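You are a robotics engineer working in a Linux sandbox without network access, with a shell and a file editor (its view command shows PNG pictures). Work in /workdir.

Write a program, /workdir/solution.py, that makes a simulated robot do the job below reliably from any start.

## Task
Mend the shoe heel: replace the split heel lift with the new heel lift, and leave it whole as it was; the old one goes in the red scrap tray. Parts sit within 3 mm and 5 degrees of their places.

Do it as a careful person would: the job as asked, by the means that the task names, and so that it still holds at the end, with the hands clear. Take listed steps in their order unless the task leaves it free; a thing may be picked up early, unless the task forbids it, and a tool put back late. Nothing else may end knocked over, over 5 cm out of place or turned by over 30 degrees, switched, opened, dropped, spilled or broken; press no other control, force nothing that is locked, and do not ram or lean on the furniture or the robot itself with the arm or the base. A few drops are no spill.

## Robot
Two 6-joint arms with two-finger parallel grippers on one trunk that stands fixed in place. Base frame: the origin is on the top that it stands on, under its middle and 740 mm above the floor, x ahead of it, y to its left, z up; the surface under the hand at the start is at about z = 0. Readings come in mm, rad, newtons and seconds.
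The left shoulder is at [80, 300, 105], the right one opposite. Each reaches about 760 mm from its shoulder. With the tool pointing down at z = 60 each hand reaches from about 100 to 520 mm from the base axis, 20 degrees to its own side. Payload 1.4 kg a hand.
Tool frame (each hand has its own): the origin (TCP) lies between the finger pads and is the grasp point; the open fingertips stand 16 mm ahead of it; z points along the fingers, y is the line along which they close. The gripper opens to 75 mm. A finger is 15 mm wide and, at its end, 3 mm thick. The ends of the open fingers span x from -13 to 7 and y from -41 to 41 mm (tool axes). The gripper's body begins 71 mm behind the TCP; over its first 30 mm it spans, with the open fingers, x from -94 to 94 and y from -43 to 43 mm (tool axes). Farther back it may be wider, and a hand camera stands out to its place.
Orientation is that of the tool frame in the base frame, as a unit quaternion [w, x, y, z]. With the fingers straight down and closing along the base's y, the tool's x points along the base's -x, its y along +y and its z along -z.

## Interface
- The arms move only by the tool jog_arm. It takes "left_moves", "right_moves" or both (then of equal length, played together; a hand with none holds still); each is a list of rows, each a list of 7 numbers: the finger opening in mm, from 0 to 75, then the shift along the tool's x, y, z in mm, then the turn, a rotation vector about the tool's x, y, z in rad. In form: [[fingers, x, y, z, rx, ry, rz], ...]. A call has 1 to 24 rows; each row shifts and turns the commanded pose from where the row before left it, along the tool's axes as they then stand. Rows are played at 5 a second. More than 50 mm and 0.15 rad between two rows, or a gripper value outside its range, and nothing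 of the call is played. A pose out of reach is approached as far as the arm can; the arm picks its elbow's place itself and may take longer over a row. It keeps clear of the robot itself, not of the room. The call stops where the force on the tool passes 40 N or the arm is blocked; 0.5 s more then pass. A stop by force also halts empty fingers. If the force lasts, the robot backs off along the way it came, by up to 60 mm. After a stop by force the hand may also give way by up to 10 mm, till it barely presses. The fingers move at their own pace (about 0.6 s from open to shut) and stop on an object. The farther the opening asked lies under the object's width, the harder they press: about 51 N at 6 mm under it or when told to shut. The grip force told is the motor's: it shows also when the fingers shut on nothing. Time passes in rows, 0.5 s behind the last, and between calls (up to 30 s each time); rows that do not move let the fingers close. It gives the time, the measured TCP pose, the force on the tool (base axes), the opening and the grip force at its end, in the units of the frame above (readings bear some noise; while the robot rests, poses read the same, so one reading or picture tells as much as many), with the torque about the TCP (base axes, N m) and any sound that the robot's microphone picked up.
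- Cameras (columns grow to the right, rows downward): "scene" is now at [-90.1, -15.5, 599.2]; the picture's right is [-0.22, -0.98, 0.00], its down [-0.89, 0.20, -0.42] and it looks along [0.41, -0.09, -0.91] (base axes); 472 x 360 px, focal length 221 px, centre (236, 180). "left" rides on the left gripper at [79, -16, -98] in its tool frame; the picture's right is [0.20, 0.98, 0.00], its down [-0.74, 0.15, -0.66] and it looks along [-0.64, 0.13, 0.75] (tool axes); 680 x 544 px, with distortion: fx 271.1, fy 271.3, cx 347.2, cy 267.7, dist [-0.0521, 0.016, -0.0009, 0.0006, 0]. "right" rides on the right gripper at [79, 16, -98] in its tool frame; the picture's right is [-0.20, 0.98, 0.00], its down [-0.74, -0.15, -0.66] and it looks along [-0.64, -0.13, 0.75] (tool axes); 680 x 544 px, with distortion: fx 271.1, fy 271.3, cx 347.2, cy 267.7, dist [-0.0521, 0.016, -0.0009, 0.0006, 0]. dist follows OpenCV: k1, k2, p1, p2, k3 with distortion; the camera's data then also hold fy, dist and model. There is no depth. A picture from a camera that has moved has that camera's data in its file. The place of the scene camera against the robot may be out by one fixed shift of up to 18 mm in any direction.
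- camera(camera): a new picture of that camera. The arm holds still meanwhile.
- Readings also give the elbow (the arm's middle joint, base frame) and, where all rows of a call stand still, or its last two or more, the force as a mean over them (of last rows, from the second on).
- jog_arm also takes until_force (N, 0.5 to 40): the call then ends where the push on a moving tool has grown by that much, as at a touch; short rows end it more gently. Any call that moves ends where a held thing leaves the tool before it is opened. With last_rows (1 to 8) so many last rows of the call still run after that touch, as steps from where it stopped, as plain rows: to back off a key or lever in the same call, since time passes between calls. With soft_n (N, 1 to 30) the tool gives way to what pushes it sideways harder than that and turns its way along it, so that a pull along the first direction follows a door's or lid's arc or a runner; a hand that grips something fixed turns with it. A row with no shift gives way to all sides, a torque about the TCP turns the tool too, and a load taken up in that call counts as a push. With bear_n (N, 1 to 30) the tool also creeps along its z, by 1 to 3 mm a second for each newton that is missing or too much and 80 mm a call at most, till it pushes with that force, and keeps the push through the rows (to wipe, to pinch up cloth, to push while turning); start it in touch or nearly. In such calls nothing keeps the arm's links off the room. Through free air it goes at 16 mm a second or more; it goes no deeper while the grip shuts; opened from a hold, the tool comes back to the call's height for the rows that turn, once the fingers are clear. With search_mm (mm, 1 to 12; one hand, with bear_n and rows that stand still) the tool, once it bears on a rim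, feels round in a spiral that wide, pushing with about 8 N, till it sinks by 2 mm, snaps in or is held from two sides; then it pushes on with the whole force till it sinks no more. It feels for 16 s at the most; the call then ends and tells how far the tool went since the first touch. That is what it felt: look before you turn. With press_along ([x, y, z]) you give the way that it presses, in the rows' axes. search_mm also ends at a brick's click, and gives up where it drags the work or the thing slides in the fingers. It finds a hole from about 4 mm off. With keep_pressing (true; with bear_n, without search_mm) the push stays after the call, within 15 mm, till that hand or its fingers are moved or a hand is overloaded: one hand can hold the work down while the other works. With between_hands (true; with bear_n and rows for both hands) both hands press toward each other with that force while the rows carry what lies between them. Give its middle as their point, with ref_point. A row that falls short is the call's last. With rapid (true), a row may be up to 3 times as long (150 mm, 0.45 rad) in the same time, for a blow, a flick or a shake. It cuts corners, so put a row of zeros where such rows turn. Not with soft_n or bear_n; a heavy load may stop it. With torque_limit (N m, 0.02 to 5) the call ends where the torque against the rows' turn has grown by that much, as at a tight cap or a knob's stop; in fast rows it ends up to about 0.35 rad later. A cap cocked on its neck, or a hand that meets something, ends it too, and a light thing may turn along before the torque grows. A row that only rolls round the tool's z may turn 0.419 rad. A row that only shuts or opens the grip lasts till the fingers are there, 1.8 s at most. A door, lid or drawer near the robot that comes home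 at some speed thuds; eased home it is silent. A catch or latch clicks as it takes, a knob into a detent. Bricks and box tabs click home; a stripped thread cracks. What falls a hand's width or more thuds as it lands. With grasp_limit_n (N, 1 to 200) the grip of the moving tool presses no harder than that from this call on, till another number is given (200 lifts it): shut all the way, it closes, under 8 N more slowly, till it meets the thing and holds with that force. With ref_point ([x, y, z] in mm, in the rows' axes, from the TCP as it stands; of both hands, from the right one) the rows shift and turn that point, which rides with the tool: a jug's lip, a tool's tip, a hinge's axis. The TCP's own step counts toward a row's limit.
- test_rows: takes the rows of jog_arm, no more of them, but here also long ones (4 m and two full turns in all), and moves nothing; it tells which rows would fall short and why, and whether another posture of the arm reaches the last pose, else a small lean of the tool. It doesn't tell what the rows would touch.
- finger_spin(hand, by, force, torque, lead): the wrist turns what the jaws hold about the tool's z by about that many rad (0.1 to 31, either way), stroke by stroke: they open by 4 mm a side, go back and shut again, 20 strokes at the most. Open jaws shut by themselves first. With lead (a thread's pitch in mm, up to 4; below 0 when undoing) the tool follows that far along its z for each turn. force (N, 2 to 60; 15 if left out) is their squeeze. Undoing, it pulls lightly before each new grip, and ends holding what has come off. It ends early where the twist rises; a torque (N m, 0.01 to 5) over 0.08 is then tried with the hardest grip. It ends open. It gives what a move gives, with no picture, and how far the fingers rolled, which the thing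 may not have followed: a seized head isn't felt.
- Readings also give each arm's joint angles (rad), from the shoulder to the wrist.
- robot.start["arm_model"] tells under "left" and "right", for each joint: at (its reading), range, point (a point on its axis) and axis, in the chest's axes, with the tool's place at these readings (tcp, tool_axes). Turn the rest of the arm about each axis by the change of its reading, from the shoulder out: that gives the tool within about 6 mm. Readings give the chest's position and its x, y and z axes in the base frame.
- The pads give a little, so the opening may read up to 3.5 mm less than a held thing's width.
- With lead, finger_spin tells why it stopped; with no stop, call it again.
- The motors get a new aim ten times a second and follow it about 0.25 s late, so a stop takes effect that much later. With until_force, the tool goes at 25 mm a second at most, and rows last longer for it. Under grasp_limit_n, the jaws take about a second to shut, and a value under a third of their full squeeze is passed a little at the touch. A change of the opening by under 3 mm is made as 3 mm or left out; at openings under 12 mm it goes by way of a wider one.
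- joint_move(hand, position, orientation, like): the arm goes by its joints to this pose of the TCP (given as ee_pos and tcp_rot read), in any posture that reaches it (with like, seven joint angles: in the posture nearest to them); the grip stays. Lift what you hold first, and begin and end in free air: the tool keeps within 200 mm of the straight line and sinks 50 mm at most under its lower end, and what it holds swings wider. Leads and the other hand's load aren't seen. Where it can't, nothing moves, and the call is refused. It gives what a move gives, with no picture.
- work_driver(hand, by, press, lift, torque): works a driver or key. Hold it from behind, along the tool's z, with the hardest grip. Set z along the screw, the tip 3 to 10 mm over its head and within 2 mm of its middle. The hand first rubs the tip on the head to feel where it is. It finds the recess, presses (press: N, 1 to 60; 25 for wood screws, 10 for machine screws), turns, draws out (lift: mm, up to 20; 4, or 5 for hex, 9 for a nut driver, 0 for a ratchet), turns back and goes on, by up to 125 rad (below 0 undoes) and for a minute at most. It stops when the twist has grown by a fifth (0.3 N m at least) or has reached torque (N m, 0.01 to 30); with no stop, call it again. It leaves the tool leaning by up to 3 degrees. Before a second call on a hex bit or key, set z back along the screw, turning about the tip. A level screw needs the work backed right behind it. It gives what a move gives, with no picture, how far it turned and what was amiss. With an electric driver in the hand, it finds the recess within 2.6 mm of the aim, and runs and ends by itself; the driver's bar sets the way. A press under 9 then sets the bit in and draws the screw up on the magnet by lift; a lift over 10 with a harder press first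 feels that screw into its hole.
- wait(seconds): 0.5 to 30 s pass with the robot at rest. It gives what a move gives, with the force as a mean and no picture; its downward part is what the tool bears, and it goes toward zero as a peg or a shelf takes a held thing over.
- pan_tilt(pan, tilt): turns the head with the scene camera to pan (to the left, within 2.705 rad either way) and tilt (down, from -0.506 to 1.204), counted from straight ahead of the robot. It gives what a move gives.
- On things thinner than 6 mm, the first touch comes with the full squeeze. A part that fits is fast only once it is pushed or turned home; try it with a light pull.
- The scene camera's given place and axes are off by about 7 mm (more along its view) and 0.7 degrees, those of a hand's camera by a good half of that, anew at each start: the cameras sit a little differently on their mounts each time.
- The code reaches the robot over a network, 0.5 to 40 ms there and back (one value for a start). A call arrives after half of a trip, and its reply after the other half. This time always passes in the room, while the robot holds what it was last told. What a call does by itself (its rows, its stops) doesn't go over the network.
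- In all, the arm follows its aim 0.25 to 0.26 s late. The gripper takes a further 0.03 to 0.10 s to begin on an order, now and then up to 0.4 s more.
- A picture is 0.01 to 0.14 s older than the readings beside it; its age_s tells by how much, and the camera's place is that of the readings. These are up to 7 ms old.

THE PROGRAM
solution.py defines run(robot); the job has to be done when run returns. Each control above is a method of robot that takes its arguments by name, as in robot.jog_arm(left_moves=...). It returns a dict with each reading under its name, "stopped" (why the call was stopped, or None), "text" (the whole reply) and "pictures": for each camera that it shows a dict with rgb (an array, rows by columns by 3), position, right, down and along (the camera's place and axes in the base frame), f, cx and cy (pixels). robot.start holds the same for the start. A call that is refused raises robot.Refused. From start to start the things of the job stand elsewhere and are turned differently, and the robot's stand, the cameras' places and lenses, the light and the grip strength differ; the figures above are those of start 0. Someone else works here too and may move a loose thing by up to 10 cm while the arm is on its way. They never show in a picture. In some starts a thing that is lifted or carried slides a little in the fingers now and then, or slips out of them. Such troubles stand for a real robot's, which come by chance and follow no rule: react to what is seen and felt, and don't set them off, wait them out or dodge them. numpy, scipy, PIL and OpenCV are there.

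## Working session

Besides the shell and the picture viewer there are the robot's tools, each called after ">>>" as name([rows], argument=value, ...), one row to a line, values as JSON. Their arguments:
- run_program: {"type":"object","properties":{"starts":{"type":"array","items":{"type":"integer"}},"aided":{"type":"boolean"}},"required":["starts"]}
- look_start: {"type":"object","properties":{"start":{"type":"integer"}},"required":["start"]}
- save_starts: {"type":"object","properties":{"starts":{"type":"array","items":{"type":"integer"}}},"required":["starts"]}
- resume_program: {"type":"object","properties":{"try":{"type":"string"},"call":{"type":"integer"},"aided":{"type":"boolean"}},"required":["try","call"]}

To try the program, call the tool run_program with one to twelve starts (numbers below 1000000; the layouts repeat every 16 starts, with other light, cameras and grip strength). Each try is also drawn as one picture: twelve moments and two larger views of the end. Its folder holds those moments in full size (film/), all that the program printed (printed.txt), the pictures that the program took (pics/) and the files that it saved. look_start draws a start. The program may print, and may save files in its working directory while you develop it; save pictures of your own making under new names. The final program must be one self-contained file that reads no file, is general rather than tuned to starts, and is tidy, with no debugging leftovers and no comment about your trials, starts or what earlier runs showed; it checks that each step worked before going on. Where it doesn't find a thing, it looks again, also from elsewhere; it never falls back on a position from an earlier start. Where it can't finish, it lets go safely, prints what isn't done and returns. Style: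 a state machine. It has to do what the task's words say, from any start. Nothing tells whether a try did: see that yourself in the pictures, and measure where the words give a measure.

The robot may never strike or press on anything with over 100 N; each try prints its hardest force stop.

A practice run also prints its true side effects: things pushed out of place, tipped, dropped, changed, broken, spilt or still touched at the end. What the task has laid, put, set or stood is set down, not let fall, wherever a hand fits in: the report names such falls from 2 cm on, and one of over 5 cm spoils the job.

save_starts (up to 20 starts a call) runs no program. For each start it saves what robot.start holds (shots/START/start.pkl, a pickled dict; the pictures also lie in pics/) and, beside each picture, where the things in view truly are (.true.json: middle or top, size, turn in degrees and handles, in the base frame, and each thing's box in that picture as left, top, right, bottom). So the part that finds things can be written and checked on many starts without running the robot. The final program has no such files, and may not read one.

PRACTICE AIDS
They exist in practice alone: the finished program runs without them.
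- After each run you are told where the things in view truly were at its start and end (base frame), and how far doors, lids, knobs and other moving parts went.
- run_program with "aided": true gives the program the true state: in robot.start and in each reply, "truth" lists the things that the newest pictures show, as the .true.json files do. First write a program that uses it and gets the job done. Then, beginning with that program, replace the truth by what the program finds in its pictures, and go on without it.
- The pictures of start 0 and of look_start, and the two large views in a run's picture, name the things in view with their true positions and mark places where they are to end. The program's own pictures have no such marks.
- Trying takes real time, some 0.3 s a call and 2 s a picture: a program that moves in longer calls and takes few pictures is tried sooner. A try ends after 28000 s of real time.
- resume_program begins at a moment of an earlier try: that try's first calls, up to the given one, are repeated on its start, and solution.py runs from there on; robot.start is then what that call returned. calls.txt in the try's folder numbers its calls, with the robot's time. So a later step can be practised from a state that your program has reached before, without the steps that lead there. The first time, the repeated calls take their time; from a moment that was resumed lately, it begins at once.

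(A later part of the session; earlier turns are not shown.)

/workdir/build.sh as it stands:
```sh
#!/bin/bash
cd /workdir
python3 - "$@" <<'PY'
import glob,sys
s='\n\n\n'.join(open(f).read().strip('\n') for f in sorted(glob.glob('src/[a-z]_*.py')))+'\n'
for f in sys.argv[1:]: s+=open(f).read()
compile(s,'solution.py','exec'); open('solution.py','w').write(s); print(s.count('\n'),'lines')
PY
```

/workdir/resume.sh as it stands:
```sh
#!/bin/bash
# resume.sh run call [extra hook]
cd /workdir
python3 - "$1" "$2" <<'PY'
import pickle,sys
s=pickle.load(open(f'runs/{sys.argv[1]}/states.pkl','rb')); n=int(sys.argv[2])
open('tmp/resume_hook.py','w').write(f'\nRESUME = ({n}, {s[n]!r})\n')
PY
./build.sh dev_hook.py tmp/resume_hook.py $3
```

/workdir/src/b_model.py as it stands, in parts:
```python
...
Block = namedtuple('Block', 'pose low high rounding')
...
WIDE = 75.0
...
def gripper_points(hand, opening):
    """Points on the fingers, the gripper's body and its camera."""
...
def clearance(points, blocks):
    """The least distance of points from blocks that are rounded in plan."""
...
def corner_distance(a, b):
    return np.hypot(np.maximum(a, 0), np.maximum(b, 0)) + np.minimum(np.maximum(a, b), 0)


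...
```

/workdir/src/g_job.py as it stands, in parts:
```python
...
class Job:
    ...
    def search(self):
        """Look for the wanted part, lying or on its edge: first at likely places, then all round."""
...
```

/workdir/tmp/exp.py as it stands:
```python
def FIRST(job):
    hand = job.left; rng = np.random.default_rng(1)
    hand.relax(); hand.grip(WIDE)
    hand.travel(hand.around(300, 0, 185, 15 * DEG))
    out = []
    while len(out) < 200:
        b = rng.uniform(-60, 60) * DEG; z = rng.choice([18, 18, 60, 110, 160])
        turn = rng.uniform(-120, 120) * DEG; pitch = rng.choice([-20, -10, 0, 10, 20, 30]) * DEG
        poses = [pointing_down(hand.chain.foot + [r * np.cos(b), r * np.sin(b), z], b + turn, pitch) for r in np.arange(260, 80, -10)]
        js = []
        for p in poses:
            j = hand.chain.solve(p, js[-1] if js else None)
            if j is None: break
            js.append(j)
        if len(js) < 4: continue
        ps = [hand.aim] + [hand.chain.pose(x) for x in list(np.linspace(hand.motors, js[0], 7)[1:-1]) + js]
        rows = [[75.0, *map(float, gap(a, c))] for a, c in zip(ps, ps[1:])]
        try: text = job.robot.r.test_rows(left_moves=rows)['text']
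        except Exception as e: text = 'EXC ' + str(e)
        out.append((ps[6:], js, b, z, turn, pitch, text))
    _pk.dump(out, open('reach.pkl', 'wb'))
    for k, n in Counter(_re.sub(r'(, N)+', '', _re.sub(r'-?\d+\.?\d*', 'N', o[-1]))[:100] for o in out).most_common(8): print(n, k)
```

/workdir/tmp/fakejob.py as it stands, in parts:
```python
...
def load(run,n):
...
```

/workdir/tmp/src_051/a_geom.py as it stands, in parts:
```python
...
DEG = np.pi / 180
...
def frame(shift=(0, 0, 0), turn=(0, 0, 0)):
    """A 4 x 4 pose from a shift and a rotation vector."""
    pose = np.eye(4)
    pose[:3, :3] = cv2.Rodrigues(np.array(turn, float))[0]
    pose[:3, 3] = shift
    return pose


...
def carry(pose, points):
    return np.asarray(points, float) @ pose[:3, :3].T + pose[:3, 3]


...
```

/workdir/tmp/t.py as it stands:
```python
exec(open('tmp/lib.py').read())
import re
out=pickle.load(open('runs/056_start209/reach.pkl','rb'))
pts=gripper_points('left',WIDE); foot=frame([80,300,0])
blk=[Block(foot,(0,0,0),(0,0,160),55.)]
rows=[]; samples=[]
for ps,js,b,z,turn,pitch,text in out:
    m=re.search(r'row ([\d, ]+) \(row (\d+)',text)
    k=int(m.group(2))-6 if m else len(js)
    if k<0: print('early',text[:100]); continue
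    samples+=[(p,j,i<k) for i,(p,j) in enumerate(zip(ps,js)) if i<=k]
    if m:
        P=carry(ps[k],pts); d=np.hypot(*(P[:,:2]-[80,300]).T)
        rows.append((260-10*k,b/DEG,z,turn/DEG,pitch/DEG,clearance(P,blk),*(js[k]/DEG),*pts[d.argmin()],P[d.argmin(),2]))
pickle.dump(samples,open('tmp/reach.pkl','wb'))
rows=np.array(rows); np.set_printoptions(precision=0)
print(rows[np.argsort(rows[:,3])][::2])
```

```bash
cd /workdir && sed -i 's/np.set_printoptions(precision=0)/np.set_printoptions(precision=0,threshold=100000)/' tmp/t.py && python3 - < tmp/t.py
```

```text
[[ 130.   46.   18. -115.  -10.  -17.  -13.  -31.  154.   59.  100.  -81.  -63.  -62.  -54.   60.]
 [ 130.   18.   18. -112.   10.  -17.  -12.  -30.  150.   63.   80. -106.  -63.  -62.  -71.   99.]
 [ 160.  -39.   18. -102.  -20.   27.   73.  -12.  147.   53.  108.  -66.   12.  -62.  -71.   89.]
 [ 170.  -54.   18. -101.  -20.   41.   87.  -10.  145.   52.  109.  -67.   12.  -62.  -71.   89.]
 [ 120.   45.   60. -100.    0.  -16.  -24.  -35.  144.   71.   90.  -79.  -38.  -62.  -71.  131.]
 [ 120.  -16.   18.  -93.  -10.  -17.   48.  -25.  151.   58.   99.  -61.   12.  -62.  -71.   90.]
 [ 120.   13.   18.  -89.   20.  -16.  -20.  -32.  151.   63.   70.  -96.  -13.  -62.  -54.   73.]
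 [ 140.  -48.   18.  -87.    0.    9.   65.  -24.  148.   56.   90.  -70.   12.  -62.  -54.   72.]
 [ 120.  -40.   18.  -82.   30.  -15.   19.  -29.  151.   66.   61. -106.  -13.  -62.  -71.   86.]
 [ 110.   31.   60.  -80.  -20.  -22.    7.  -17.  141.   72.  103.  -41.   12.  -62.  -54.  115.]
 [ 120.    5.   60.  -70.    0.  -17.   12.  -29.  141.   68.   90.  -53.   12.  -62.  -54.  114.]
 [ 100.  -31.  110.  -69.   20.  -23.   22.  -42.  133.   84.   70.  -77.   12.  -62.  -71.  173.]
 [ 120.   16.   60.  -69.    0.  -16.    0.  -29.  141.   68.   90.  -52.   12.  -62.  -54.  114.]
 [ 120.    0.   18.  -64.   30.  -27.  -22.  -37.  154.   61.   60.  -86.   12.  -62.  -62.   66.]
 [ 120.  -25.   18.  -60.   20.  -23.   19.  -39.  154.   57.   72.  -65.   12.  -62.  -71.   81.]
 [ 120.  -25.   18.  -57.   30.  -30.    4.  -41.  156.   59.   61.  -76.   12.  -62.  -71.   73.]
 [ 110.   38.   60.  -54.    0.  -16.  -23.  -29.  141.   68.   90.  -40.   12.  -62.  -71.  131.]
 [ 130.   26.   60.  -52.   30.  -20.  -46.  -42.  146.   65.   62.  -69.   12.  -62.  -71.  115.]
 [ 120.   54.   60.  -52.   20.  -18.  -60.  -42.  145.   66.   73.  -56.   12.  -62.  -71.  123.]
 [ 110.    1.   18.  -49.   20.  -31.   -7.  -44.  155.   57.   74.  -54.   12.  -62.  -71.   81.]
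 [ 120.  -39.   60.  -48.   20.  -17.   33.  -42.  145.   65.   74.  -52.    8.  -43. -140.  189.]
 [ 110.   49.   18.  -47.  -20.   -6.  -26.   -4.  141.   61.   98.  -24.   95.  -32.  -92.  137.]
 [ 130.  -58.   60.  -45.  -20.   19.   77.   -4.  130.   72.   99.  -25.   95.  -32.  -92.  179.]
 [ 130.  -44.   18.  -39.    0.  -26.   54.  -19.  145.   54.   90.  -29.   95.  -32.  -92.  110.]
 [ 140.   23.   60.  -34.   20.  -12.  -27.  -39.  144.   58.   78.  -36.   60.  -32. -124.  156.]
 [ 130.   31.   18.  -33.  -10.  -15.  -19.   -8.  140.   57.   94.  -21.   95.  -32.  -92.  125.]
 [ 140.  -17.   60.  -32.   10.  -26.   20.  -29.  140.   60.   85.  -28.   95.  -32.  -92.  134.]
 [ 160.  -47.   18.  -29.   10.  -22.   50.  -21.  145.   47.   86.  -26.   95.  -32. -124.  124.]
 [ 170.   -3.   18.  -28.   10.  -14.    5.  -18.  144.   45.   86.  -25.   95.  -32. -124.  124.]
 [ 170.  -41.   60.  -25.   20.  -22.   38.  -31.  142.   52.   81.  -26.   95.  -32. -124.  144.]
 [ 140.   22.   60.  -20.    0.   -8.  -17.  -19.  135.   64.   90.  -15.   95.  -32. -124.  184.]
 [ 180.   26.   18.  -18.   10.  -10.  -25.  -16.  142.   44.   87.  -17.   95.  -32. -124.  124.]
 [ 160.   27.   60.  -17.   10.  -25.  -26.  -24.  137.   57.   87.  -15.   95.  -32. -124.  166.]
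 [ 160.   -9.   60.  -11.   10.  -24.   10.  -24.  137.   57.   88.  -10.   95.  -32. -124.  166.]
 [ 110.  -55.  110.  -10.   10.   24.   56.  -37.  132.   75.   88.   -9.   95.   -0.  -92.  184.]
 [ 140.   -6.   60.   -6.    0.   -8.    8.  -18.  135.   63.   90.   -4.   95.   -0. -124.  184.]
 [ 130.   25.   18.    3.  -10.  -20.  -26.   -6.  138.   58.   90.    2.   95.   -0.  -92.  125.]
 [ 140.  -43.   18.    8.    0.  -12.   41.  -15.  142.   52.   90.    6.   95.   -0.  -92.  110.]
 [ 180.   55.   18.   10.   20.  -15.  -54.  -27.  149.   38.   94.   10.   95.   -0. -124.  102.]
 [ 140.   39.   18.   12.    0.  -22.  -42.  -15.  142.   52.   90.    9.   95.   -0.  -92.  110.]
 [ 100.  -53.   60.   15.    0.   -8.   49.  -29.  141.   68.   90.   10.   95.   -0.  -92.  152.]
 [ 120.   -0.   18.   18.    0.  -23.   -5.  -20.  146.   54.   90.   13.   95.   -0.  -92.  110.]
 [ 130.   43.   18.   24.   20.  -18.  -40.  -42.  155.   49.   99.   26.   63.   -0. -124.  113.]
 [ 110.   13.   18.   31.   20.  -18.   -8.  -48.  157.   55.  102.   34.    8.   43. -140.  147.]
 [ 100.   -3.   18.   34.   20.  -31.    9.  -51.  157.   58.  103.   38.    8.   43. -140.  147.]
 [ 130.   38.   18.   39.   30.  -25.  -21.  -47.  158.   52.  115.   52.    8.   43. -140.  135.]
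 [ 110.  -42.   60.   44.   20.  -28.   48.  -46.  146.   66.  105.   48.   12.   62.  -71.  123.]
 [  90.  -17.   18.   53.  -10.  -20.   -7.  -21.  149.   60.   85.   29.    8.   42.    2.   17.]
 [ 100.  -57.   18.   60.  -10.  -19.   32.  -20.  148.   59.   84.   35.   12.   62.  -54.   73.]
 [ 100.    1.  110.   61.   10.  -22.   -8.  -39.  133.   81.   98.   54.   12.   62.  -71.  178.]
 [ 130.  -41.   60.   66.   20.   -7.   47.  -36.  143.   67.  109.   72.   12.   62.  -71.  123.]
 [ 110.  -58.   60.   67.  -10.  -14.   32.  -23.  140.   70.   83.   41.   12.   62.  -54.  115.]
 [ 100.  -20.  110.   70.  -10.  -22.   -9.  -27.  131.   84.   83.   41.   12.   62.  -54.  165.]
 [ 100.  -34.  110.   73.   10.  -22.   27.  -40.  133.   83.   99.   65.   12.   62.  -54.  161.]
 [ 130.   44.   18.   74.   10.   -6.  -50.  -30.  150.   56.   99.   68.   12.   62.  -71.   86.]
 [ 120.  -28.   18.   78.  -10.  -14.    0.  -19.  148.   58.   82.   50.   12.   62.  -54.   73.]
 [ 110.   40.   60.   79.  -20.   -8.  -77.  -17.  140.   72.   77.   40.   12.   62.  -54.  115.]
 [ 120.   -8.   18.   81.   30.  -18.   30.  -30.  151.   65.  119.  104.  -13.   62.  -54.   71.]
 [ 140.   56.   18.   81.    0.   12.  -72.  -23.  148.   55.   90.   65.   12.   62.  -54.   72.]
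 [ 120.  -53.   60.   85.   10.   -9.   46.  -35.  143.   71.  100.   78.  -13.   62.  -54.  115.]
 [ 120.  -48.   60.   85.   10.  -10.   41.  -35.  143.   71.  100.   78.  -13.   62.  -54.  115.]
 [ 120.  -56.   18.   88.  -20.   -8.   17.  -14.  148.   58.   75.   48.   12.   62.  -71.   89.]
 [ 120.  -16.   18.   97.   10.  -18.    9.  -33.  151.   62.  100.   90.  -38.   62.  -71.   95.]
 [ 130.  -57.   60.  101.   20.   -3.   64.  -29.  140.   75.  109.  108.  -63.   62.  -62.  140.]
 [ 130.    8.   60.  108.  -20.  -12.  -52.  -26.  145.   69.   72.   64.  -13.   62.  -62.  114.]
 [ 130.  -57.   60.  111.  -20.  -13.   13.  -28.  146.   69.   72.   66.  -38.   62.  -71.  114.]
 [ 130.  -12.   18.  114.    0.  -17.   -8.  -33.  152.   60.   90.   94.  -38.   62.  -54.   72.]
 [ 130.  -26.   60.  115.    0.  -19.    7.  -36.  144.   72.   90.   96.  -63.   62.  -71.  131.]]
```

```bash
cd /workdir && sed -i 's/b = rng.uniform(-60, 60) \* DEG; z = rng.choice(\[18, 18, 60, 110, 160\])/b = rng.choice([-1, -1, 1]) * rng.uniform(30, 115) * DEG; z = rng.choice([18, 18, 18, 60, 110])/; s/default_rng(1)/default_rng(2)/; s/len(out) < 200/len(out) < 300/' tmp/exp.py && ./resume.sh 054_start209 161 tmp/exp.py
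```

```text
1906 lines
```

>>> resume_program(try="054_start209", call=161, aided=true)

```text
start 209: the program ran to its end; ended at 284 s after 303 calls; force stops 0; side effects: none; picture: runs/057_start209/film.png
truly, at the start (base frame, mm): new heel lift middle [216.0, 308.0, 6.0], turned 168.0 degrees; sound heel lift middle [250.0, 171.0, 120.0], turned -90.0 degrees; rubber heel tip middle [250.0, 170.0, 132.0], turned -90.0 degrees; split heel lift middle [250.0, 171.0, 108.0], turned -90.0 degrees; red scrap tray top [320.0, -200.0, 4.0], turned -90.0 degrees; red scrap tray middle [320.0, -200.0, 15.0], turned -90.0 degrees; mended loafer middle [578.0, -287.0, 44.0], turned -82.0 degrees; lift board middle [310.0, 400.0, 8.0], turned -90.0 degrees; narrow heel lift middle [312.0, 450.0, 22.0], turned 0.0 degrees; leaflet middle [520.0, 474.0, 133.0], turned -100.0 degrees; mended loafer middle [682.0, -273.0, 44.0], turned -82.0 degrees
truly, at the end (base frame, mm): new heel lift middle [166.0, 197.0, 11.0], turned 25.0 degrees; sound heel lift middle [87.0, 588.0, 6.0], turned 83.0 degrees; rubber heel tip middle [177.0, 549.0, 6.0], turned 64.0 degrees; split heel lift middle [327.0, -203.0, 10.0], turned -161.0 degrees; red scrap tray top [320.0, -200.0, 4.0], turned -90.0 degrees; lift board middle [310.0, 400.0, 8.0], turned -90.0 degrees; narrow heel lift middle [312.0, 450.0, 22.0], turned 0.0 degrees; leaflet middle [520.0, 474.0, 133.0], turned -100.0 degrees
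269 left hand would fall short: row N (row N: the arm would meet the robot's body; short by N mm and N r
31 every row is in reach
```

```bash
cd /workdir && cat > tmp/t.py <<'EOF'
exec(open('tmp/lib.py').read())
import re
out=pickle.load(open('runs/056_start209/reach.pkl','rb'))+pickle.load(open('runs/057_start209/reach.pkl','rb'))
pts=gripper_points('left',WIDE); foot=frame([80,300,0])
blk=[Block(foot,(0,0,0),(0,0,160),55.)]
rows=[]; samples=[]
for ps,js,b,z,turn,pitch,text in out:
    m=re.search(r'row ([\d, ]+) \(row (\d+)',text)
    k=int(m.group(2))-6 if m else len(js)
    if k<0: print('early',round(b/DEG),z,round(turn/DEG),round(pitch/DEG)); continue
    samples+=[(p,j,i<k) for i,(p,j) in enumerate(zip(ps,js)) if i<=k]
    if m:
        P=carry(ps[k],pts); d=np.hypot(*(P[:,:2]-[80,300]).T)
        rows.append((260-10*k,b/DEG,z,turn/DEG,pitch/DEG,clearance(P,blk),js[k][0]/DEG,*pts[d.argmin()],*P[d.argmin()],*ps[k][:2,3]))
pickle.dump(samples,open('tmp/reach.pkl','wb'))
rows=np.array(rows); np.set_printoptions(precision=0,threshold=100000)
rows=rows[rows[:,5]>12]; print(len(rows))
print(rows[np.argsort(rows[:,1])][::2])
EOF
python3 - < tmp/t.py
```

```text
early -106 18 66 30
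early -109 18 47 0
early -110 18 60 -20
early -96 60 -76 -20
early -87 18 97 30
early -113 18 112 10
early -112 110 57 20
early -108 18 92 20
early -106 18 -47 20
early -102 18 39 20
early -94 18 78 30
early -99 18 -31 -20
early -105 18 104 10
early -109 60 4 -10
early -107 18 -93 -20
early -104 18 -10 -20
early -102 18 46 20
early -112 60 22 -20
early -100 110 108 10
early -110 60 -47 20
early -114 18 -78 10
early -109 18 83 10
early -114 18 -72 -10
early -109 18 -25 10
early -109 18 -17 30
early -111 18 56 -20
early -97 18 -83 0
early -108 110 -119 -10
early -114 18 94 0
early -112 110 27 10
early -110 18 75 -10
early -109 110 -30 -10
109
[[ 260. -109.  110.    8.   20.   93.  110.   95.   -0. -124.   -1.  183.  194.  -26.   54.]
 [ 260. -107.   60.  -23.   30.   66.  102.   95.  -32. -124.   53.  182.  120.  -14.   51.]
 [ 260. -102.   18.   87.    0.  148.   92.  -13.   62.  -71.   36.  102.   89.    7.   45.]
 [ 260.  -99.   18.  -29.   20.   79.   97.   95.  -32. -124.   74.  167.  102.   19.   43.]
 [ 260.  -98.   18.  -11.  -20.  150.  101.   95.  -32.  -92.   11.  108.  137.   22.   43.]
 [ 260.  -98.   18.   16.  -20.  156.   94.   95.   -0.  -92.   15.   99.  137.   24.   42.]
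 [ 260.  -98.   18.  119.    0.  112.   89.  -88.   62.  -71.   83.  133.   89.   25.   42.]
 [ 260.  -96.   60.   -3.  -10.  131.   97.   95.   -0.  -92.   43.  118.  167.   31.   42.]
 [ 260.  -95.   18.    2.    0.  114.   95.   95.   -0. -124.   40.  136.  142.   36.   41.]
 [ 260.  -93.  110. -108.  -20.  137.  116.  -38.  -62.  -71.   12.  121.  164.   45.   40.]
 [ 260.  -93.   18.   29.   30.  107.   98.   95.   -0. -124.  -16.  169.   78.   48.   40.]
 [ 260.  -92.   18.  -94.    0.  144.  102.   12.  -62.  -71.   69.  101.   89.   51.   40.]
 [ 260.  -91.  110.   17.   10.  112.   91.   95.   -0. -124.   23.  151.  216.   54.   40.]
 [ 260.  -90.   18.  -10.  -10.  127.   92.   95.  -32.  -92.   43.  122.  125.   62.   40.]
 [ 260.  -89.   18.   13.  -20.  152.   85.   95.   -0.  -92.   52.   95.  137.   67.   40.]
 [ 260.  -88.   60.   60.   20.  133.   91.   12.   62.  -71.   68.  112.  123.   69.   40.]
 [ 260.  -85.   18.   -8.  -20.  147.   87.   95.   -0.  -92.   86.   98.  137.   84.   41.]
 [ 260.  -83.   60. -107.  -10.  135.  100.  -38.  -62.  -71.   52.  112.  123.   90.   42.]
 [ 260.  -83.   18.  -62.    0.  135.   91.   95.  -32. -124.  150.  123.  142.   92.   42.]
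 [ 260.  -82.   18.  112.   10.  118.   79.  -88.   62.  -54.  131.  134.   86.   94.   42.]
 [ 160.  -82.   18.   98.  -10.   35.   57.  -38.   62.  -54.  109.  214.   65.   82.  141.]
 [ 260.  -80.  110.  -77.  -20.  147.   99.   12.  -62.  -54.   74.   98.  165.  106.   44.]
 [ 140.  -79.   60.   64.  -20.   29.   53.   12.   62.  -54.  110.  221.  115.   88.  163.]
 [ 220.  -78.   18.   12.   30.   35.   81.   95.   -0. -124.   47.  216.   78.  106.   85.]
 [ 260.  -74.   18.  -96.  -10.  138.   90.   12.  -62.  -71.  119.  111.   90.  130.   49.]
 [ 140.  -69.   60.  -92.   20.   16.   63.  -13.  -62.  -71.  101.  232.  131.  110.  169.]
 [ 150.  -69.   18.  -84.   10.   23.   74.   12.  -62.  -71.  108.  227.   86.  115.  160.]
 [ 150.  -65.   18.  -74.   30.   14.   47.   12.  -62.  -71.  117.  241.   73.  124.  164.]
 [ 130.  -58.   60.  -45.  -20.   19.   77.   95.  -32.  -92.  111.  253.  179.  130.  190.]
 [ 150.  -56.   18.  -95.   20.   22.   51.  -13.  -62.  -54.  118.  233.   73.  143.  175.]
 [ 110.  -55.  110.  -10.   10.   24.   56.   95.   -0.  -92.   76.  308.  184.  123.  210.]
 [ 170.  -54.   18. -101.  -20.   41.   87.   12.  -62.  -71.  121.  213.   89.  159.  162.]
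 [ 140.  -52.   18.  -69.  -20.   27.   80.   95.  -32.  -92.  148.  255.  137.  146.  189.]
 [ 170.  -51.   18. -107.  -20.   38.   84.  -13.  -62.  -54.  115.  214.   64.  168.  168.]
 [ 140.  -50.   18.  -80.  -20.   20.   81.   12.  -62.  -54.   98.  227.   73.  151.  193.]
 [ 120.   41.   18.   49.  -10.   17.  -59.   95.   -0.  -92.  152.  302.  125.  150.  379.]
 [ 120.   50.   60.   59.  -20.   16.  -76.    7.   40.   16.  103.  368.   47.  137.  392.]
 [ 140.   55.   18.   75.    0.   13.  -71.   12.   62.  -71.  100.  365.   89.  140.  415.]
 [ 150.   60.   18.   84.  -10.   25.  -84.   12.   62.  -54.  100.  378.   73.  135.  430.]
 [ 160.   65.   18.  102.   10.   35.  -71.  -13.   62.  -54.  109.  385.   73.  127.  445.]
 [ 220.   73.   18.   -2.   30.   15.  -73.   95.  -32. -124.  109.  363.   78.  124.  510.]
 [ 160.   84.   18.   76.   30.   32.  -68.   12.   62.  -71.   99.  385.   73.   77.  459.]
 [ 160.   85.   18.  -63.   20.   34.  -90.   12.  -62.  -71.   64.  388.   81.   73.  459.]
 [ 140.   90.   60.   57.   20.   17.  -84.   12.   62.  -71.   56.  368.  123.   61.  440.]
 [ 140.   91.   18.  -52.    0.   29.  -79.   12.  -62.  -54.   87.  384.   72.   58.  440.]
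 [ 160.   95.   18.  -22.    0.   12.  -90.   95.  -32. -124.   49.  359.  142.   46.  459.]
 [ 150.   95.   60.   87.  -20.   40. -128.   12.   62.  -54.   42.  386.  115.   46.  449.]
 [ 170.   97.   18.  114.  -20.   48. -132.  -38.   62.  -54.   25.  387.   56.   38.  468.]
 [ 230.  101.   18.    2.   30.   36. -100.   95.   -0. -124.   50.  386.   78.   17.  526.]
 [ 120.  105.   60.  -15.  -20.   20.  -98.   95.  -32.  -92.   62.  359.  179.   29.  416.]
 [  90.  106.   60.   21.  -20.   18. -117.   95.   -0.  -92.   71.  341.  179.   36.  387.]
 [ 140.  107.   60.  -55.  -10.   39.  -89.   12.  -62.  -54.   66.  393.  115.   19.  434.]
 [ 170.  110.   18. -109.    0.   44.  -95.  -88.  -62.  -71.   90.  398.   89.    1.  459.]
 [ 230.  112.   18.    4.   30.   39. -111.   95.   -0. -124.   37.  384.   78.  -27.  513.]
 [ 150.  114.   18.  -59.  -10.   49.  -95.   12.  -62.  -54.   50.  399.   73.   -0.  437.]]
```

```bash
cd /workdir && cat > tmp/t.py <<'EOF'
exec(open('tmp/lib.py').read())
S=pickle.load(open('tmp/reach.pkl','rb'))
pts=gripper_points('left',WIDE); foot=frame([80,300,0])
S=[s for s in S if s[0][1,3]>75]
P=np.array([carry(p,pts) for p,j,ok in S])-[80,300,0]; ok=np.array([s[2] for s in S]); low=np.array([s[0][2,3]<20 for s in S])
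def room(lo,hi,r):
    d=np.maximum(np.array(lo)-P,P-np.array(hi))
    return corner_distance(corner_distance(d[...,0],d[...,1])-r,d[...,2]).min(1)
base=room((0,0,0),(0,0,160),55)
print('now: refused but room>2',((base>2)&~ok).sum(),'room>10',((base>10)&~ok).sum(),'of',(~ok).sum(),'ok but room<10',((base<10)&ok).sum(),'of',ok.sum())
res=[]
for a in (40,50,60,70,80,100):
  for r in (5,20,30,40,50):
    for h in (60,70,80,90,110):
      for x in (0,20,35):
        m=np.minimum(base,room((-x,-a,0),(x,a,h),r))
        res.append((((m>2)&~ok).sum(),((m>10)&~ok).sum(),((m<10)&ok).sum(),a,r,h,x))
res.sort(key=lambda t:4*(t[0]+t[1])+t[2]); print(np.array(res[:12]))
a,r,h,x=res[0][3:]; m=np.minimum(base,room((-x,-a,0),(x,a,h),r))
for k in np.nonzero((m>2)&~ok)[0]: print(S[k][0][:3,3].round(),round(m[k]),(S[k][1]/DEG).round())
EOF
python3 - < tmp/t.py
```

```text
now: refused but room>2 105 room>10 72 of 328 ok but room<10 683 of 5408
[[ 42  15 800 100   5  80   0]
 [ 29   5 895 100   5  60  20]
 [ 41  14 813  80  20  70   0]
 [ 48  17 778  80  20  60   0]
 [ 38  13 835  80  20  80   0]
 [ 32   8 883  70  30  80   0]
 [ 30   7 899  80  30  60   0]
 [ 51  17 776 100   5  70   0]
 [ 39  10 861  70  30  70   0]
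 [ 44  16 818  70  30  60   0]
 [ 24   3 955  70  40  60   0]
 [ 27   3 946 100   5  70  20]]
[123. 210. 110.] 13 [ 56. -37. 132.  75.  88.  -9.]
[148. 409.  18.] 5 [-45. -27. 149.  58.  80. -86.]
[ 66. 450.  18.] 2 [-75. -43. 157.  44. 112.  43.]
[ 90. 194.  18.] 3 [ 68. -23. 148.  55.  90.  16.]
[ 29. 457.  18.] 8 [-117.  -24.  148.   56.   90.   98.]
[ 46. 459.  18.] 12 [-90. -10. 139.  51.  90. -18.]
[ 97. 207.  18.] 5 [ 60. -27. 150.  57.  90.  20.]
[ 38. 468.  18.] 14 [-132.  -17.  150.   50.   70.   79.]
[119. 184.  18.] 4 [ 46. -24. 148.  56.  90.  57.]
[ 12. 421.  60.] 39 [-141.  -10.  135.   70.   77.   38.]
[ 19. 434.  60.] 15 [-89. -13. 134.  67.  96. -37.]
[ 98. 165.  18.] 5 [ 79.  -4. 136.  57.  92. -10.]
[-27. 513.  18.] 9 [-111.  -23.  150.   23.   92.    4.]
[ 29. 416.  60.] 6 [-98.  -2. 129.  73.  93.  -8.]
[ 16. 454.  18.] 28 [-132.  -18.  147.   53.   80.   75.]
[ 98. 165.  18.] 4 [ 76.  -4. 136.  57.  91.  -5.]
[114. 216. 110.] 8 [ 78. -23. 129.  83.  95. -29.]
[173. 217.  18.] 3 [ 70.  -9. 145.  57. 106. -50.]
[ 46. 449.  60.] 18 [-128.  -13.  137.   67.   74.   53.]
[131. 443.  18.] 14 [-78. -35. 154.  45.  64. -56.]
[ 92. 426.  60.] 10 [-71. -41. 145.  61. 104.  42.]
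[ 87. 417.  60.] 6 [-67. -13. 134.  69.  93. -16.]
[ 12. 410.  18.] 8 [-103.    2.  136.   62.   94.  -12.]
[100. 135.  18.] 9 [ 76. -18. 144.  45.  91.   8.]
[ -0. 437.  18.] 20 [-95.  -8. 140.  56.  96. -40.]
[ 61. 440.  60.] 17 [-84. -35. 143.  63. 108.  61.]
[ 37. 448.  18.] 2 [-88. -16. 143.  53.  90. -42.]
[150. 379.  18.] 2 [-59. -13. 144.  58.  85.  31.]
[ 53. 440.  60.] 10 [-75. -37. 145.  65. 119.  74.]
[ 59. 460.  18.] 11 [-76. -36. 154.  44. 115.  54.]
[148. 218.  60.] 6 [ 47. -12. 133.  69.  91.  -7.]
[ 73. 419.  18.] 7 [-84.   3. 135.  62.  90.   0.]
[106.  85.  18.] 22 [ 81. -25. 151.  25.  98.  13.]
[ -2. 447.  18.] 26 [-96. -23. 148.  54. 120.  88.]
[ -2. 437.  18.] 8 [-126.  -44.  158.   43.   70.  -38.]
[ 43. 459.  18.] 5 [-101.  -22.  146.   59.  100.  107.]
[ 13. 432.  60.] 20 [-95. -11. 132.  68.  95. -29.]
[ 99. 455.  18.] 4 [-75. -10. 139.  51.  90.  -3.]
[ 16. 464.  18.] 6 [-101.  -19.  144.   59.   81. -113.]
[108. 421.  18.] 3 [-55.  -8. 140.  57.  94. -24.]
[  1. 427.  60.] 7 [-84. -33. 145.  69. 100. -86.]
[117. 417.  18.] 5 [-36. -19. 148.  57.  98. -57.]
```

```bash
cd /workdir && ls && wc -l src/*.py && cat build.sh && cat src/f_hand.py
```

```text
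ba.py
ba2.py
ba3.py
build.sh
col.py
data
dev_head.py
dev_hook.py
kin.py
lg.sh
lg2.sh
mont.py
pics
resume.sh
runs
shots
solution.py
src
start0
tmp
vis.py
   95 src/a_geom.py
  230 src/b_model.py
  200 src/c_fit.py
  179 src/d_find.py
  215 src/e_arm.py
  308 src/f_hand.py
  559 src/g_job.py
 1786 total
#!/bin/bash
cd /workdir
python3 - "$@" <<'PY'
import glob,sys
s='\n\n\n'.join(open(f).read().strip('\n') for f in sorted(glob.glob('src/[a-z]_*.py')))+'\n'
for f in sys.argv[1:]: s+=open(f).read()
compile(s,'solution.py','exec'); open('solution.py','w').write(s); print(s.count('\n'),'lines')
PY
# ---------------------------------------------------------------- the hands

LOW_THINGS = 30.0  # height of what may lie anywhere on the table
SAFE_GAP = 22.0  # room that a travelling hand keeps
HAND_SHADE = 1.0  # how much the hand's shadow may darken a tint


class World:
    """What is known of the things on the table."""

    def __init__(self):
        self.stack = list(WORN)
        self.lying = {}  # loose parts and their poses
        self.lost = {}  # parts that are not where they should be, and where they were last
        self.upturned = None  # the tip, while its holes face up
        self.tray = None
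        self.scrapped = False
        self.fixed = [Block(np.eye(4), (0, 0, 0), (0, 0, 700), 45.0)]

    def doubt(self, part):
        """Count a lying part as lost until it is seen again; gives its last pose."""
        self.lost[part] = self.lying[part][:3, 3]
        return self.lying.pop(part)

    def on_shoe(self, part):
        return part in self.lying and self.lying[part][2, 3] > SEAT_Z / 2

    def covers(self, upper, lower):
        if upper not in self.lying or lower not in self.lying:
            return False
        shift = carry(self.lying[upper], centre_of(upper)) - carry(self.lying[lower], centre_of(lower))
        return np.linalg.norm(shift[:2]) < 52 and shift[2] > 3

    def is_vacant(self, pose):
        """Whether a part could lie at a pose: nothing else is known to be there."""
        return (clearance(pose[:3, 3], self.fixed) > 0
                and all(size(gap(other, pose), 7, 20 * DEG) > 1 for other in self.lying.values()))

    def accept_scrap(self):
        """Count the split lift as scrapped if it lies flat in the tray; tells whether it does."""
        pose = self.lying.get(SPLIT)
        if pose is not None and tilt(pose) < 12 * DEG:
            self.scrapped = np.abs(carry(inverse(self.tray) @ pose, centre_of(SPLIT)))[:2].max() < 42
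        if self.scrapped:
            del self.lying[SPLIT]
        return self.scrapped


class Hand(Arm):
    """An arm with its camera and the part that it holds."""

    def __init__(self, robot, side, world):
        super().__init__(robot, side)
        self.world = world
        self.outward = 1 if side == 'left' else -1
        self.mount = MOUNTS[side]
        self.stand = self.at_heel = None
        self.held = self.in_hand = None
        self.resting = False
        world.fixed.append(Block(frame(self.chain.foot), (0, 0, 0), (0, 0, 160), 55.0))

    # ---- seeing

    def calibrate(self, picture):
        """Find how the camera sits from where it sees the open fingers."""
        fit = fit_model(Shot(picture), finger_model(self.side, WIDE), inverse(MOUNTS[self.side]), spread(4, 0.4), 20)
        if scores(fit, 0.7):
            self.mount = inverse(fit.pose)
        return scores(fit, 0.7)

    def look(self, measure=True):
        """A picture without the gripper; the pose of a held part is measured anew and the part left out too."""
        picture = self.robot.camera(camera=self.side)['pictures'][self.side]
        shot, back = Shot(picture, self.tool @ self.mount, HAND_SHADE), inverse(self.mount)
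        opening = self.reading('opening')
        shot.cover(carry(back, corners_of((-45, -60, -110), (25, 60, -62))))
        if self.held:
            if measure:
                self.see_held(shot)
            shot.cover(carry(back @ self.in_hand, outline_of(self.held)))
        for side, outline in finger_outlines(self.side, opening):
            root = corners_of((-36, opening / 2, -66), (10, opening / 2 + 25, -66)) * [1, side, 1]
            shot.cover(carry(back, np.vstack([outline, root])))
        return shot

    def see_held(self, shot):
        """Measure how the part sits in the fingers; rubber is as much narrower as they squash it.

        Close over the heel, the rim of the lift below can pass for the part's own, so the last pose counts for more.
        """
        part, across = self.held, self.in_hand[1, :3]
        full = part.width if abs(across[1]) > 0.7 else part.length
        squash = np.eye(3) - np.outer(across, across) * max(1 - (self.reading('opening') + PAD_GIVE) / full, 0)
        model = part_model(part, squash=squash)
        close = clearance(carry(self.tool, self.in_hand[:3, 3]), heel_blocks(self.stand, self.world.stack)) < 20
        fit = fit_model(shot, model, inverse(self.mount) @ self.in_hand, spread(3, 2.5 if close else 4), 12)
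        if not scores(fit, 0.68 if close else 0.84):
            swung = [inverse(self.mount) @ frame(Z * 12, Y * angle * DEG) @ frame(-Z * 12) @ self.in_hand
                     for angle in (-30, -15, 0, 15, 30)]
            other = best_of(fit_model(shot, model, pose, spread(6, 8), 24) for pose in swung)
            fit = other if fit is None or scores(other, fit.score + 0.06) else fit
        if not scores(fit, 0.6):
            raise Trouble(f'the {part.name} does not show in the fingers')
        self.in_hand = self.mount @ fit.pose

    def see_stand(self, shot, stack, least=0.68, whole=False, search=False):
        """Measure where the stand is. It is level, so a view of the whole also tells how the hand is really turned."""
        sigma, reach = (spread(4.5, [2.5, 2.5, 2]), 20) if whole else (spread(2.5, [0.4, 0.4, 2]), 12)
        fit = fit_model(shot, stand_model(stack), inverse(shot.pose) @ self.stand, sigma, reach)
        if search and not scores(fit, 0.9):
            fit = best_of([fit, sight_stand(shot, stack, self.stand[:3, 3], 90)])
        if not scores(fit, least) or fit.count < 60:
            return False
        if whole:
            self.trim(shot.pose @ fit.pose, SEAT_Z)
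            shot.pose = self.tool @ self.mount
        seen = shot.pose @ fit.pose
        self.stand = level(seen, seen[2, 3])
        return True

    def see_part(self, shot, part, near):
        """The pose of a part that should lie close to a known pose, or None."""
        fit = fit_model(shot, part_model(part), inverse(shot.pose) @ near, spread(4, 4), 16)
        if not scores(fit, 0.65) or tint_error(shot.top_tint(part, fit.pose), part, shot.shade) > 1:
            return None
        pose = shot.pose @ fit.pose
        return pose if fit.score > 0.75 or size(gap(near, pose), 5, 5 * DEG) < 1 else None

    def is_top_of_heel(self, shot, part, pose):
        """Whether what looks like a part at a pose is only the top of the heel, which has the same outline."""
        eye, top = shot.pose[:3, 3], carry(self.stand, Z * height_of(self.world.stack))
        return np.linalg.norm(np.cross(top - eye, unit(carry(pose, Z * part.height) - eye))) < 3

    # ---- finding the way

    def obstacles(self, goal=None):
        """What the hand keeps clear of, but for a part that it goes for and what that part lies on."""
        world = self.world
        blocks = world.fixed + [Block(pose, (0, 0, 0), (0, 0, part.height), 36.0) for part, pose in world.lying.items()
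                                if part != goal and not world.covers(goal, part)]
        if self.stand is not None:
            blocks += tray_blocks(world.tray) + heel_blocks(self.stand, world.stack)
            blocks += [] if world.on_shoe(goal) else shoe_blocks(self.stand)
        return blocks

    def points(self):
        points = gripper_points(self.side, self.reading('opening'))
        return np.vstack([points, carry(self.in_hand, outline_of(self.held))]) if self.held else points

    def room_at(self, pose, points, goal=None):
        """How clear of everything the hand keeps on its way straight down to a pose; below 0 out of reach."""
        if self.chain.solve(pose) is None or self.chain.solve(raised(pose, 40)) is None:
            return -np.inf
        return clearance(carry(pose, points) + np.arange(0, 130, 15)[:, None, None] * Z, self.obstacles(goal))

    def over(self, pose, height):
        """A pose straight above another, leaning as far as the arm needs to get there."""
        return self.chain.pose(self.chain.nearest(raised(pose, max(height - pose[2, 3], 0))))

    def above(self, pose, rise):
        return self.over(pose, pose[2, 3] + rise)

    def around(self, radius, bearing, height, pitch):
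        """A pose by its distance and bearing from the arm's foot, facing away from it."""
        place = self.chain.foot + [radius * np.cos(bearing), radius * np.sin(bearing), height]
        return pointing_down(place, bearing, pitch)

    def crossing(self, postures):
        """Postures in small steps through the given ones, and the hand's points at each."""
        steps = [joints for a, b in zip(postures, postures[1:])
                 for joints in np.linspace(a, b, int(np.abs(b - a).max() / 0.06) + 2)]
        return steps, np.array([carry(self.chain.pose(joints), self.points()) for joints in steps])

    def headroom(self, points):
        return min(clearance(points, self.obstacles()), points[..., 2].min() - LOW_THINGS)

    def safe_crossing(self, start, end):
        """Postures from above one posture to above another, no higher than it takes to keep clear of everything."""
        ends, ways = [(self.chain.pose(joints), joints) for joints in (start, end)], []
        for height, draw_in in [(height, False) for height in (0, 85, 120, 155, 190, 215)] + [(190, True), (215, True)]:
            with suppress(NoWay):
                first, last = (self.posture(self.over(pose, height), joints) for pose, joints in ends)
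                inner = [self.around(260, self.chain.bearing(pose[:3, 3]), height, 20 * DEG) for pose, _ in ends]
                way = [first, *(self.posture(pose, self.chain.home) for pose in inner if draw_in), last]
                ways.append((self.headroom(self.crossing(way)[1]), way))
                if ways[-1][0] > SAFE_GAP:
                    break
        room, way = max(ways, key=lambda pair: pair[0], default=(-np.inf, None))
        if room < 3:
            raise NoWay(f'the {self.side} hand has no clear way')
        return way

    def lowered(self, way, start, end):
        """The same crossing let down wherever it has room to spare, so that a load has not far to fall."""
        steps, points = self.crossing(way)
        poses, spare = [self.chain.pose(joints) for joints in steps], np.zeros(len(steps))
        for _ in range(8):
            spare += [max(self.headroom(some - drop * Z) - SAFE_GAP, 0) for some, drop in zip(points, spare)]
        for k, joints in ((0, start), (-1, end)):
            spare[k] = min(spare[k], max(poses[k][2, 3] - self.chain.pose(joints)[2, 3], 0))
        drops = uniform_filter1d(minimum_filter1d(spare, 3), 3)
        return [self.chain.nearest(raised(pose, -drop), joints, 0.0) for pose, drop, joints in zip(poses, drops, steps)]

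    def travel(self, goal):
        """Go up, across and down to a pose."""
        start, end = self.joints, self.posture(goal, self.chain.seed(goal))
        way = self.safe_crossing(start, end)
        if self.held:
            way = self.lowered(way, start, end)
        up, down = self.line(start, self.chain.pose(way[0]), 30), self.line(end, self.chain.pose(way[-1]), 30)
        way = up + way[1:-1] + down[::-1] + [end]
        self.resting = False
        self.follow([b for a, b in zip([start] + way, way) if np.abs(b - a).max() > 0.002] or [end])
        if size(gap(self.tool, goal), 25, 15 * DEG) > 1:
            raise Trouble(f'the {self.side} hand was held back on its way')

    def rest(self):
        if not self.resting:
            self.travel(self.around(280, self.outward * 105 * DEG, 185, 15 * DEG))
            self.resting = True

    def viewpoint(self, place, distances, slant):
        """A free pose from which the camera sees a place past the shoe, turned as near to a slant as it can be."""
        bearing, points = self.chain.bearing(place), self.points()
        turns = sorted((0, 35, -35, 70, -70, 100, -100), key=lambda turn: abs(turn - slant))
        for distance, turn, pitch in product(distances, turns, (5, 20, -10, 35)):
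            pose = pointing_down(place, bearing + turn * DEG, pitch * DEG)
            pose = pose @ frame(-self.mount[:3, 3] - distance * np.array([-0.36, 0, 0.93]))
            ray = np.linspace(carry(pose, self.mount[:3, 3]), place, 16)[:-4]
            if (self.chain.solve(pose) is not None and clearance(carry(pose, points), self.obstacles()) > 25
                    and clearance(ray, shoe_blocks(self.stand)) > 15):
                return pose
        raise NoWay(f'the {self.side} camera cannot see the place')

    # ---- handling

    def send(self, steps, **options):
        super().send(steps, **options)
        if self.held and self.reading('opening') < self.held.width - 10:
            part, self.held, self.aim = self.held, None, None
            self.world.stack = [other for other in self.world.stack if other != part]
            self.world.lost[part] = carry(self.tool @ self.in_hand, centre_of(part) * X)
            raise Trouble(f'the {part.name} slipped out of the fingers')

    def close_on(self, part, pose):
        self.grip(0.0)
        if not -5 < self.reading('opening') - part.width < 0.6:
            raise Trouble(f'the fingers did not close on the {part.name}')
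        self.held, self.in_hand = part, inverse(self.tool) @ pose

    def let_go(self, opening=WIDE):
        """Open the fingers and draw them up clear of the part."""
        self.ease()
        self.world.lying[self.held], self.held = self.tool @ self.in_hand, None
        self.grip(opening)
        self.glide(self.above(self.tool, 35))

    def withdraw(self, height):
        """Lift the shut fingers off what they touch, and open them."""
        self.glide(self.over(self.tool, height), free=False)
        self.grip(WIDE)

    def push_down(self, depth, stride=5.0):
        """Aim so far straight down; gives how far the hand stayed above that."""
        goal = raised(self.tool, -depth)
        self.glide(goal, stride, free=False)
        return self.tool[2, 3] - goal[2, 3]

    def bear_down(self, shifts, force, **options):
        """Make shifts, given in the base frame, while pushing straight down with a force."""
        axes = self.tool[:3, :3]
        self.aim = None
        steps = [np.r_[shift @ axes, 0, 0, 0] for shift in shifts]
        self.send(steps, bear_n=force, press_along=(-Z @ axes).tolist(), **options)
        self.relax()

    def press(self, force):
        """Push straight down, harder step by step, until there is a click or the force is reached."""
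        start = self.tool
        for depth in range(8, 80, 7):
            if 'snap' in self.sounds or self.push() > force:
                break
            self.glide(raised(start, -depth), 5, free=False)
        self.ease()

    def touch_down(self, most):
        """Lower the hand until something bears it."""
        lowest = self.tool[2, 3] - most
        while self.push_down(12) < 6:
            if self.tool[2, 3] < lowest:
                raise Trouble(f'nothing bears the {self.side} hand')

    def lower(self, pose):
        """Lower the held part on to a pose until something bears it."""
        goal = pose @ inverse(self.in_hand)
        self.travel(raised(goal, 45))
        self.look()
        goal = pose @ inverse(self.in_hand)
        self.glide(raised(goal, 5), 10, free=False)
        self.touch_down(30)

    def swing_over(self, way):
        """Draw a part that stands on its edge along, in a grip so light that it swings over, and let go."""
        try:
            self.bear_down([0 * way] * 3 + [4 * way] * 20, 6, grasp_limit_n=10)
            self.let_go()
        finally:
            self.send(np.zeros((1, 6)), grasp_limit_n=200)
```

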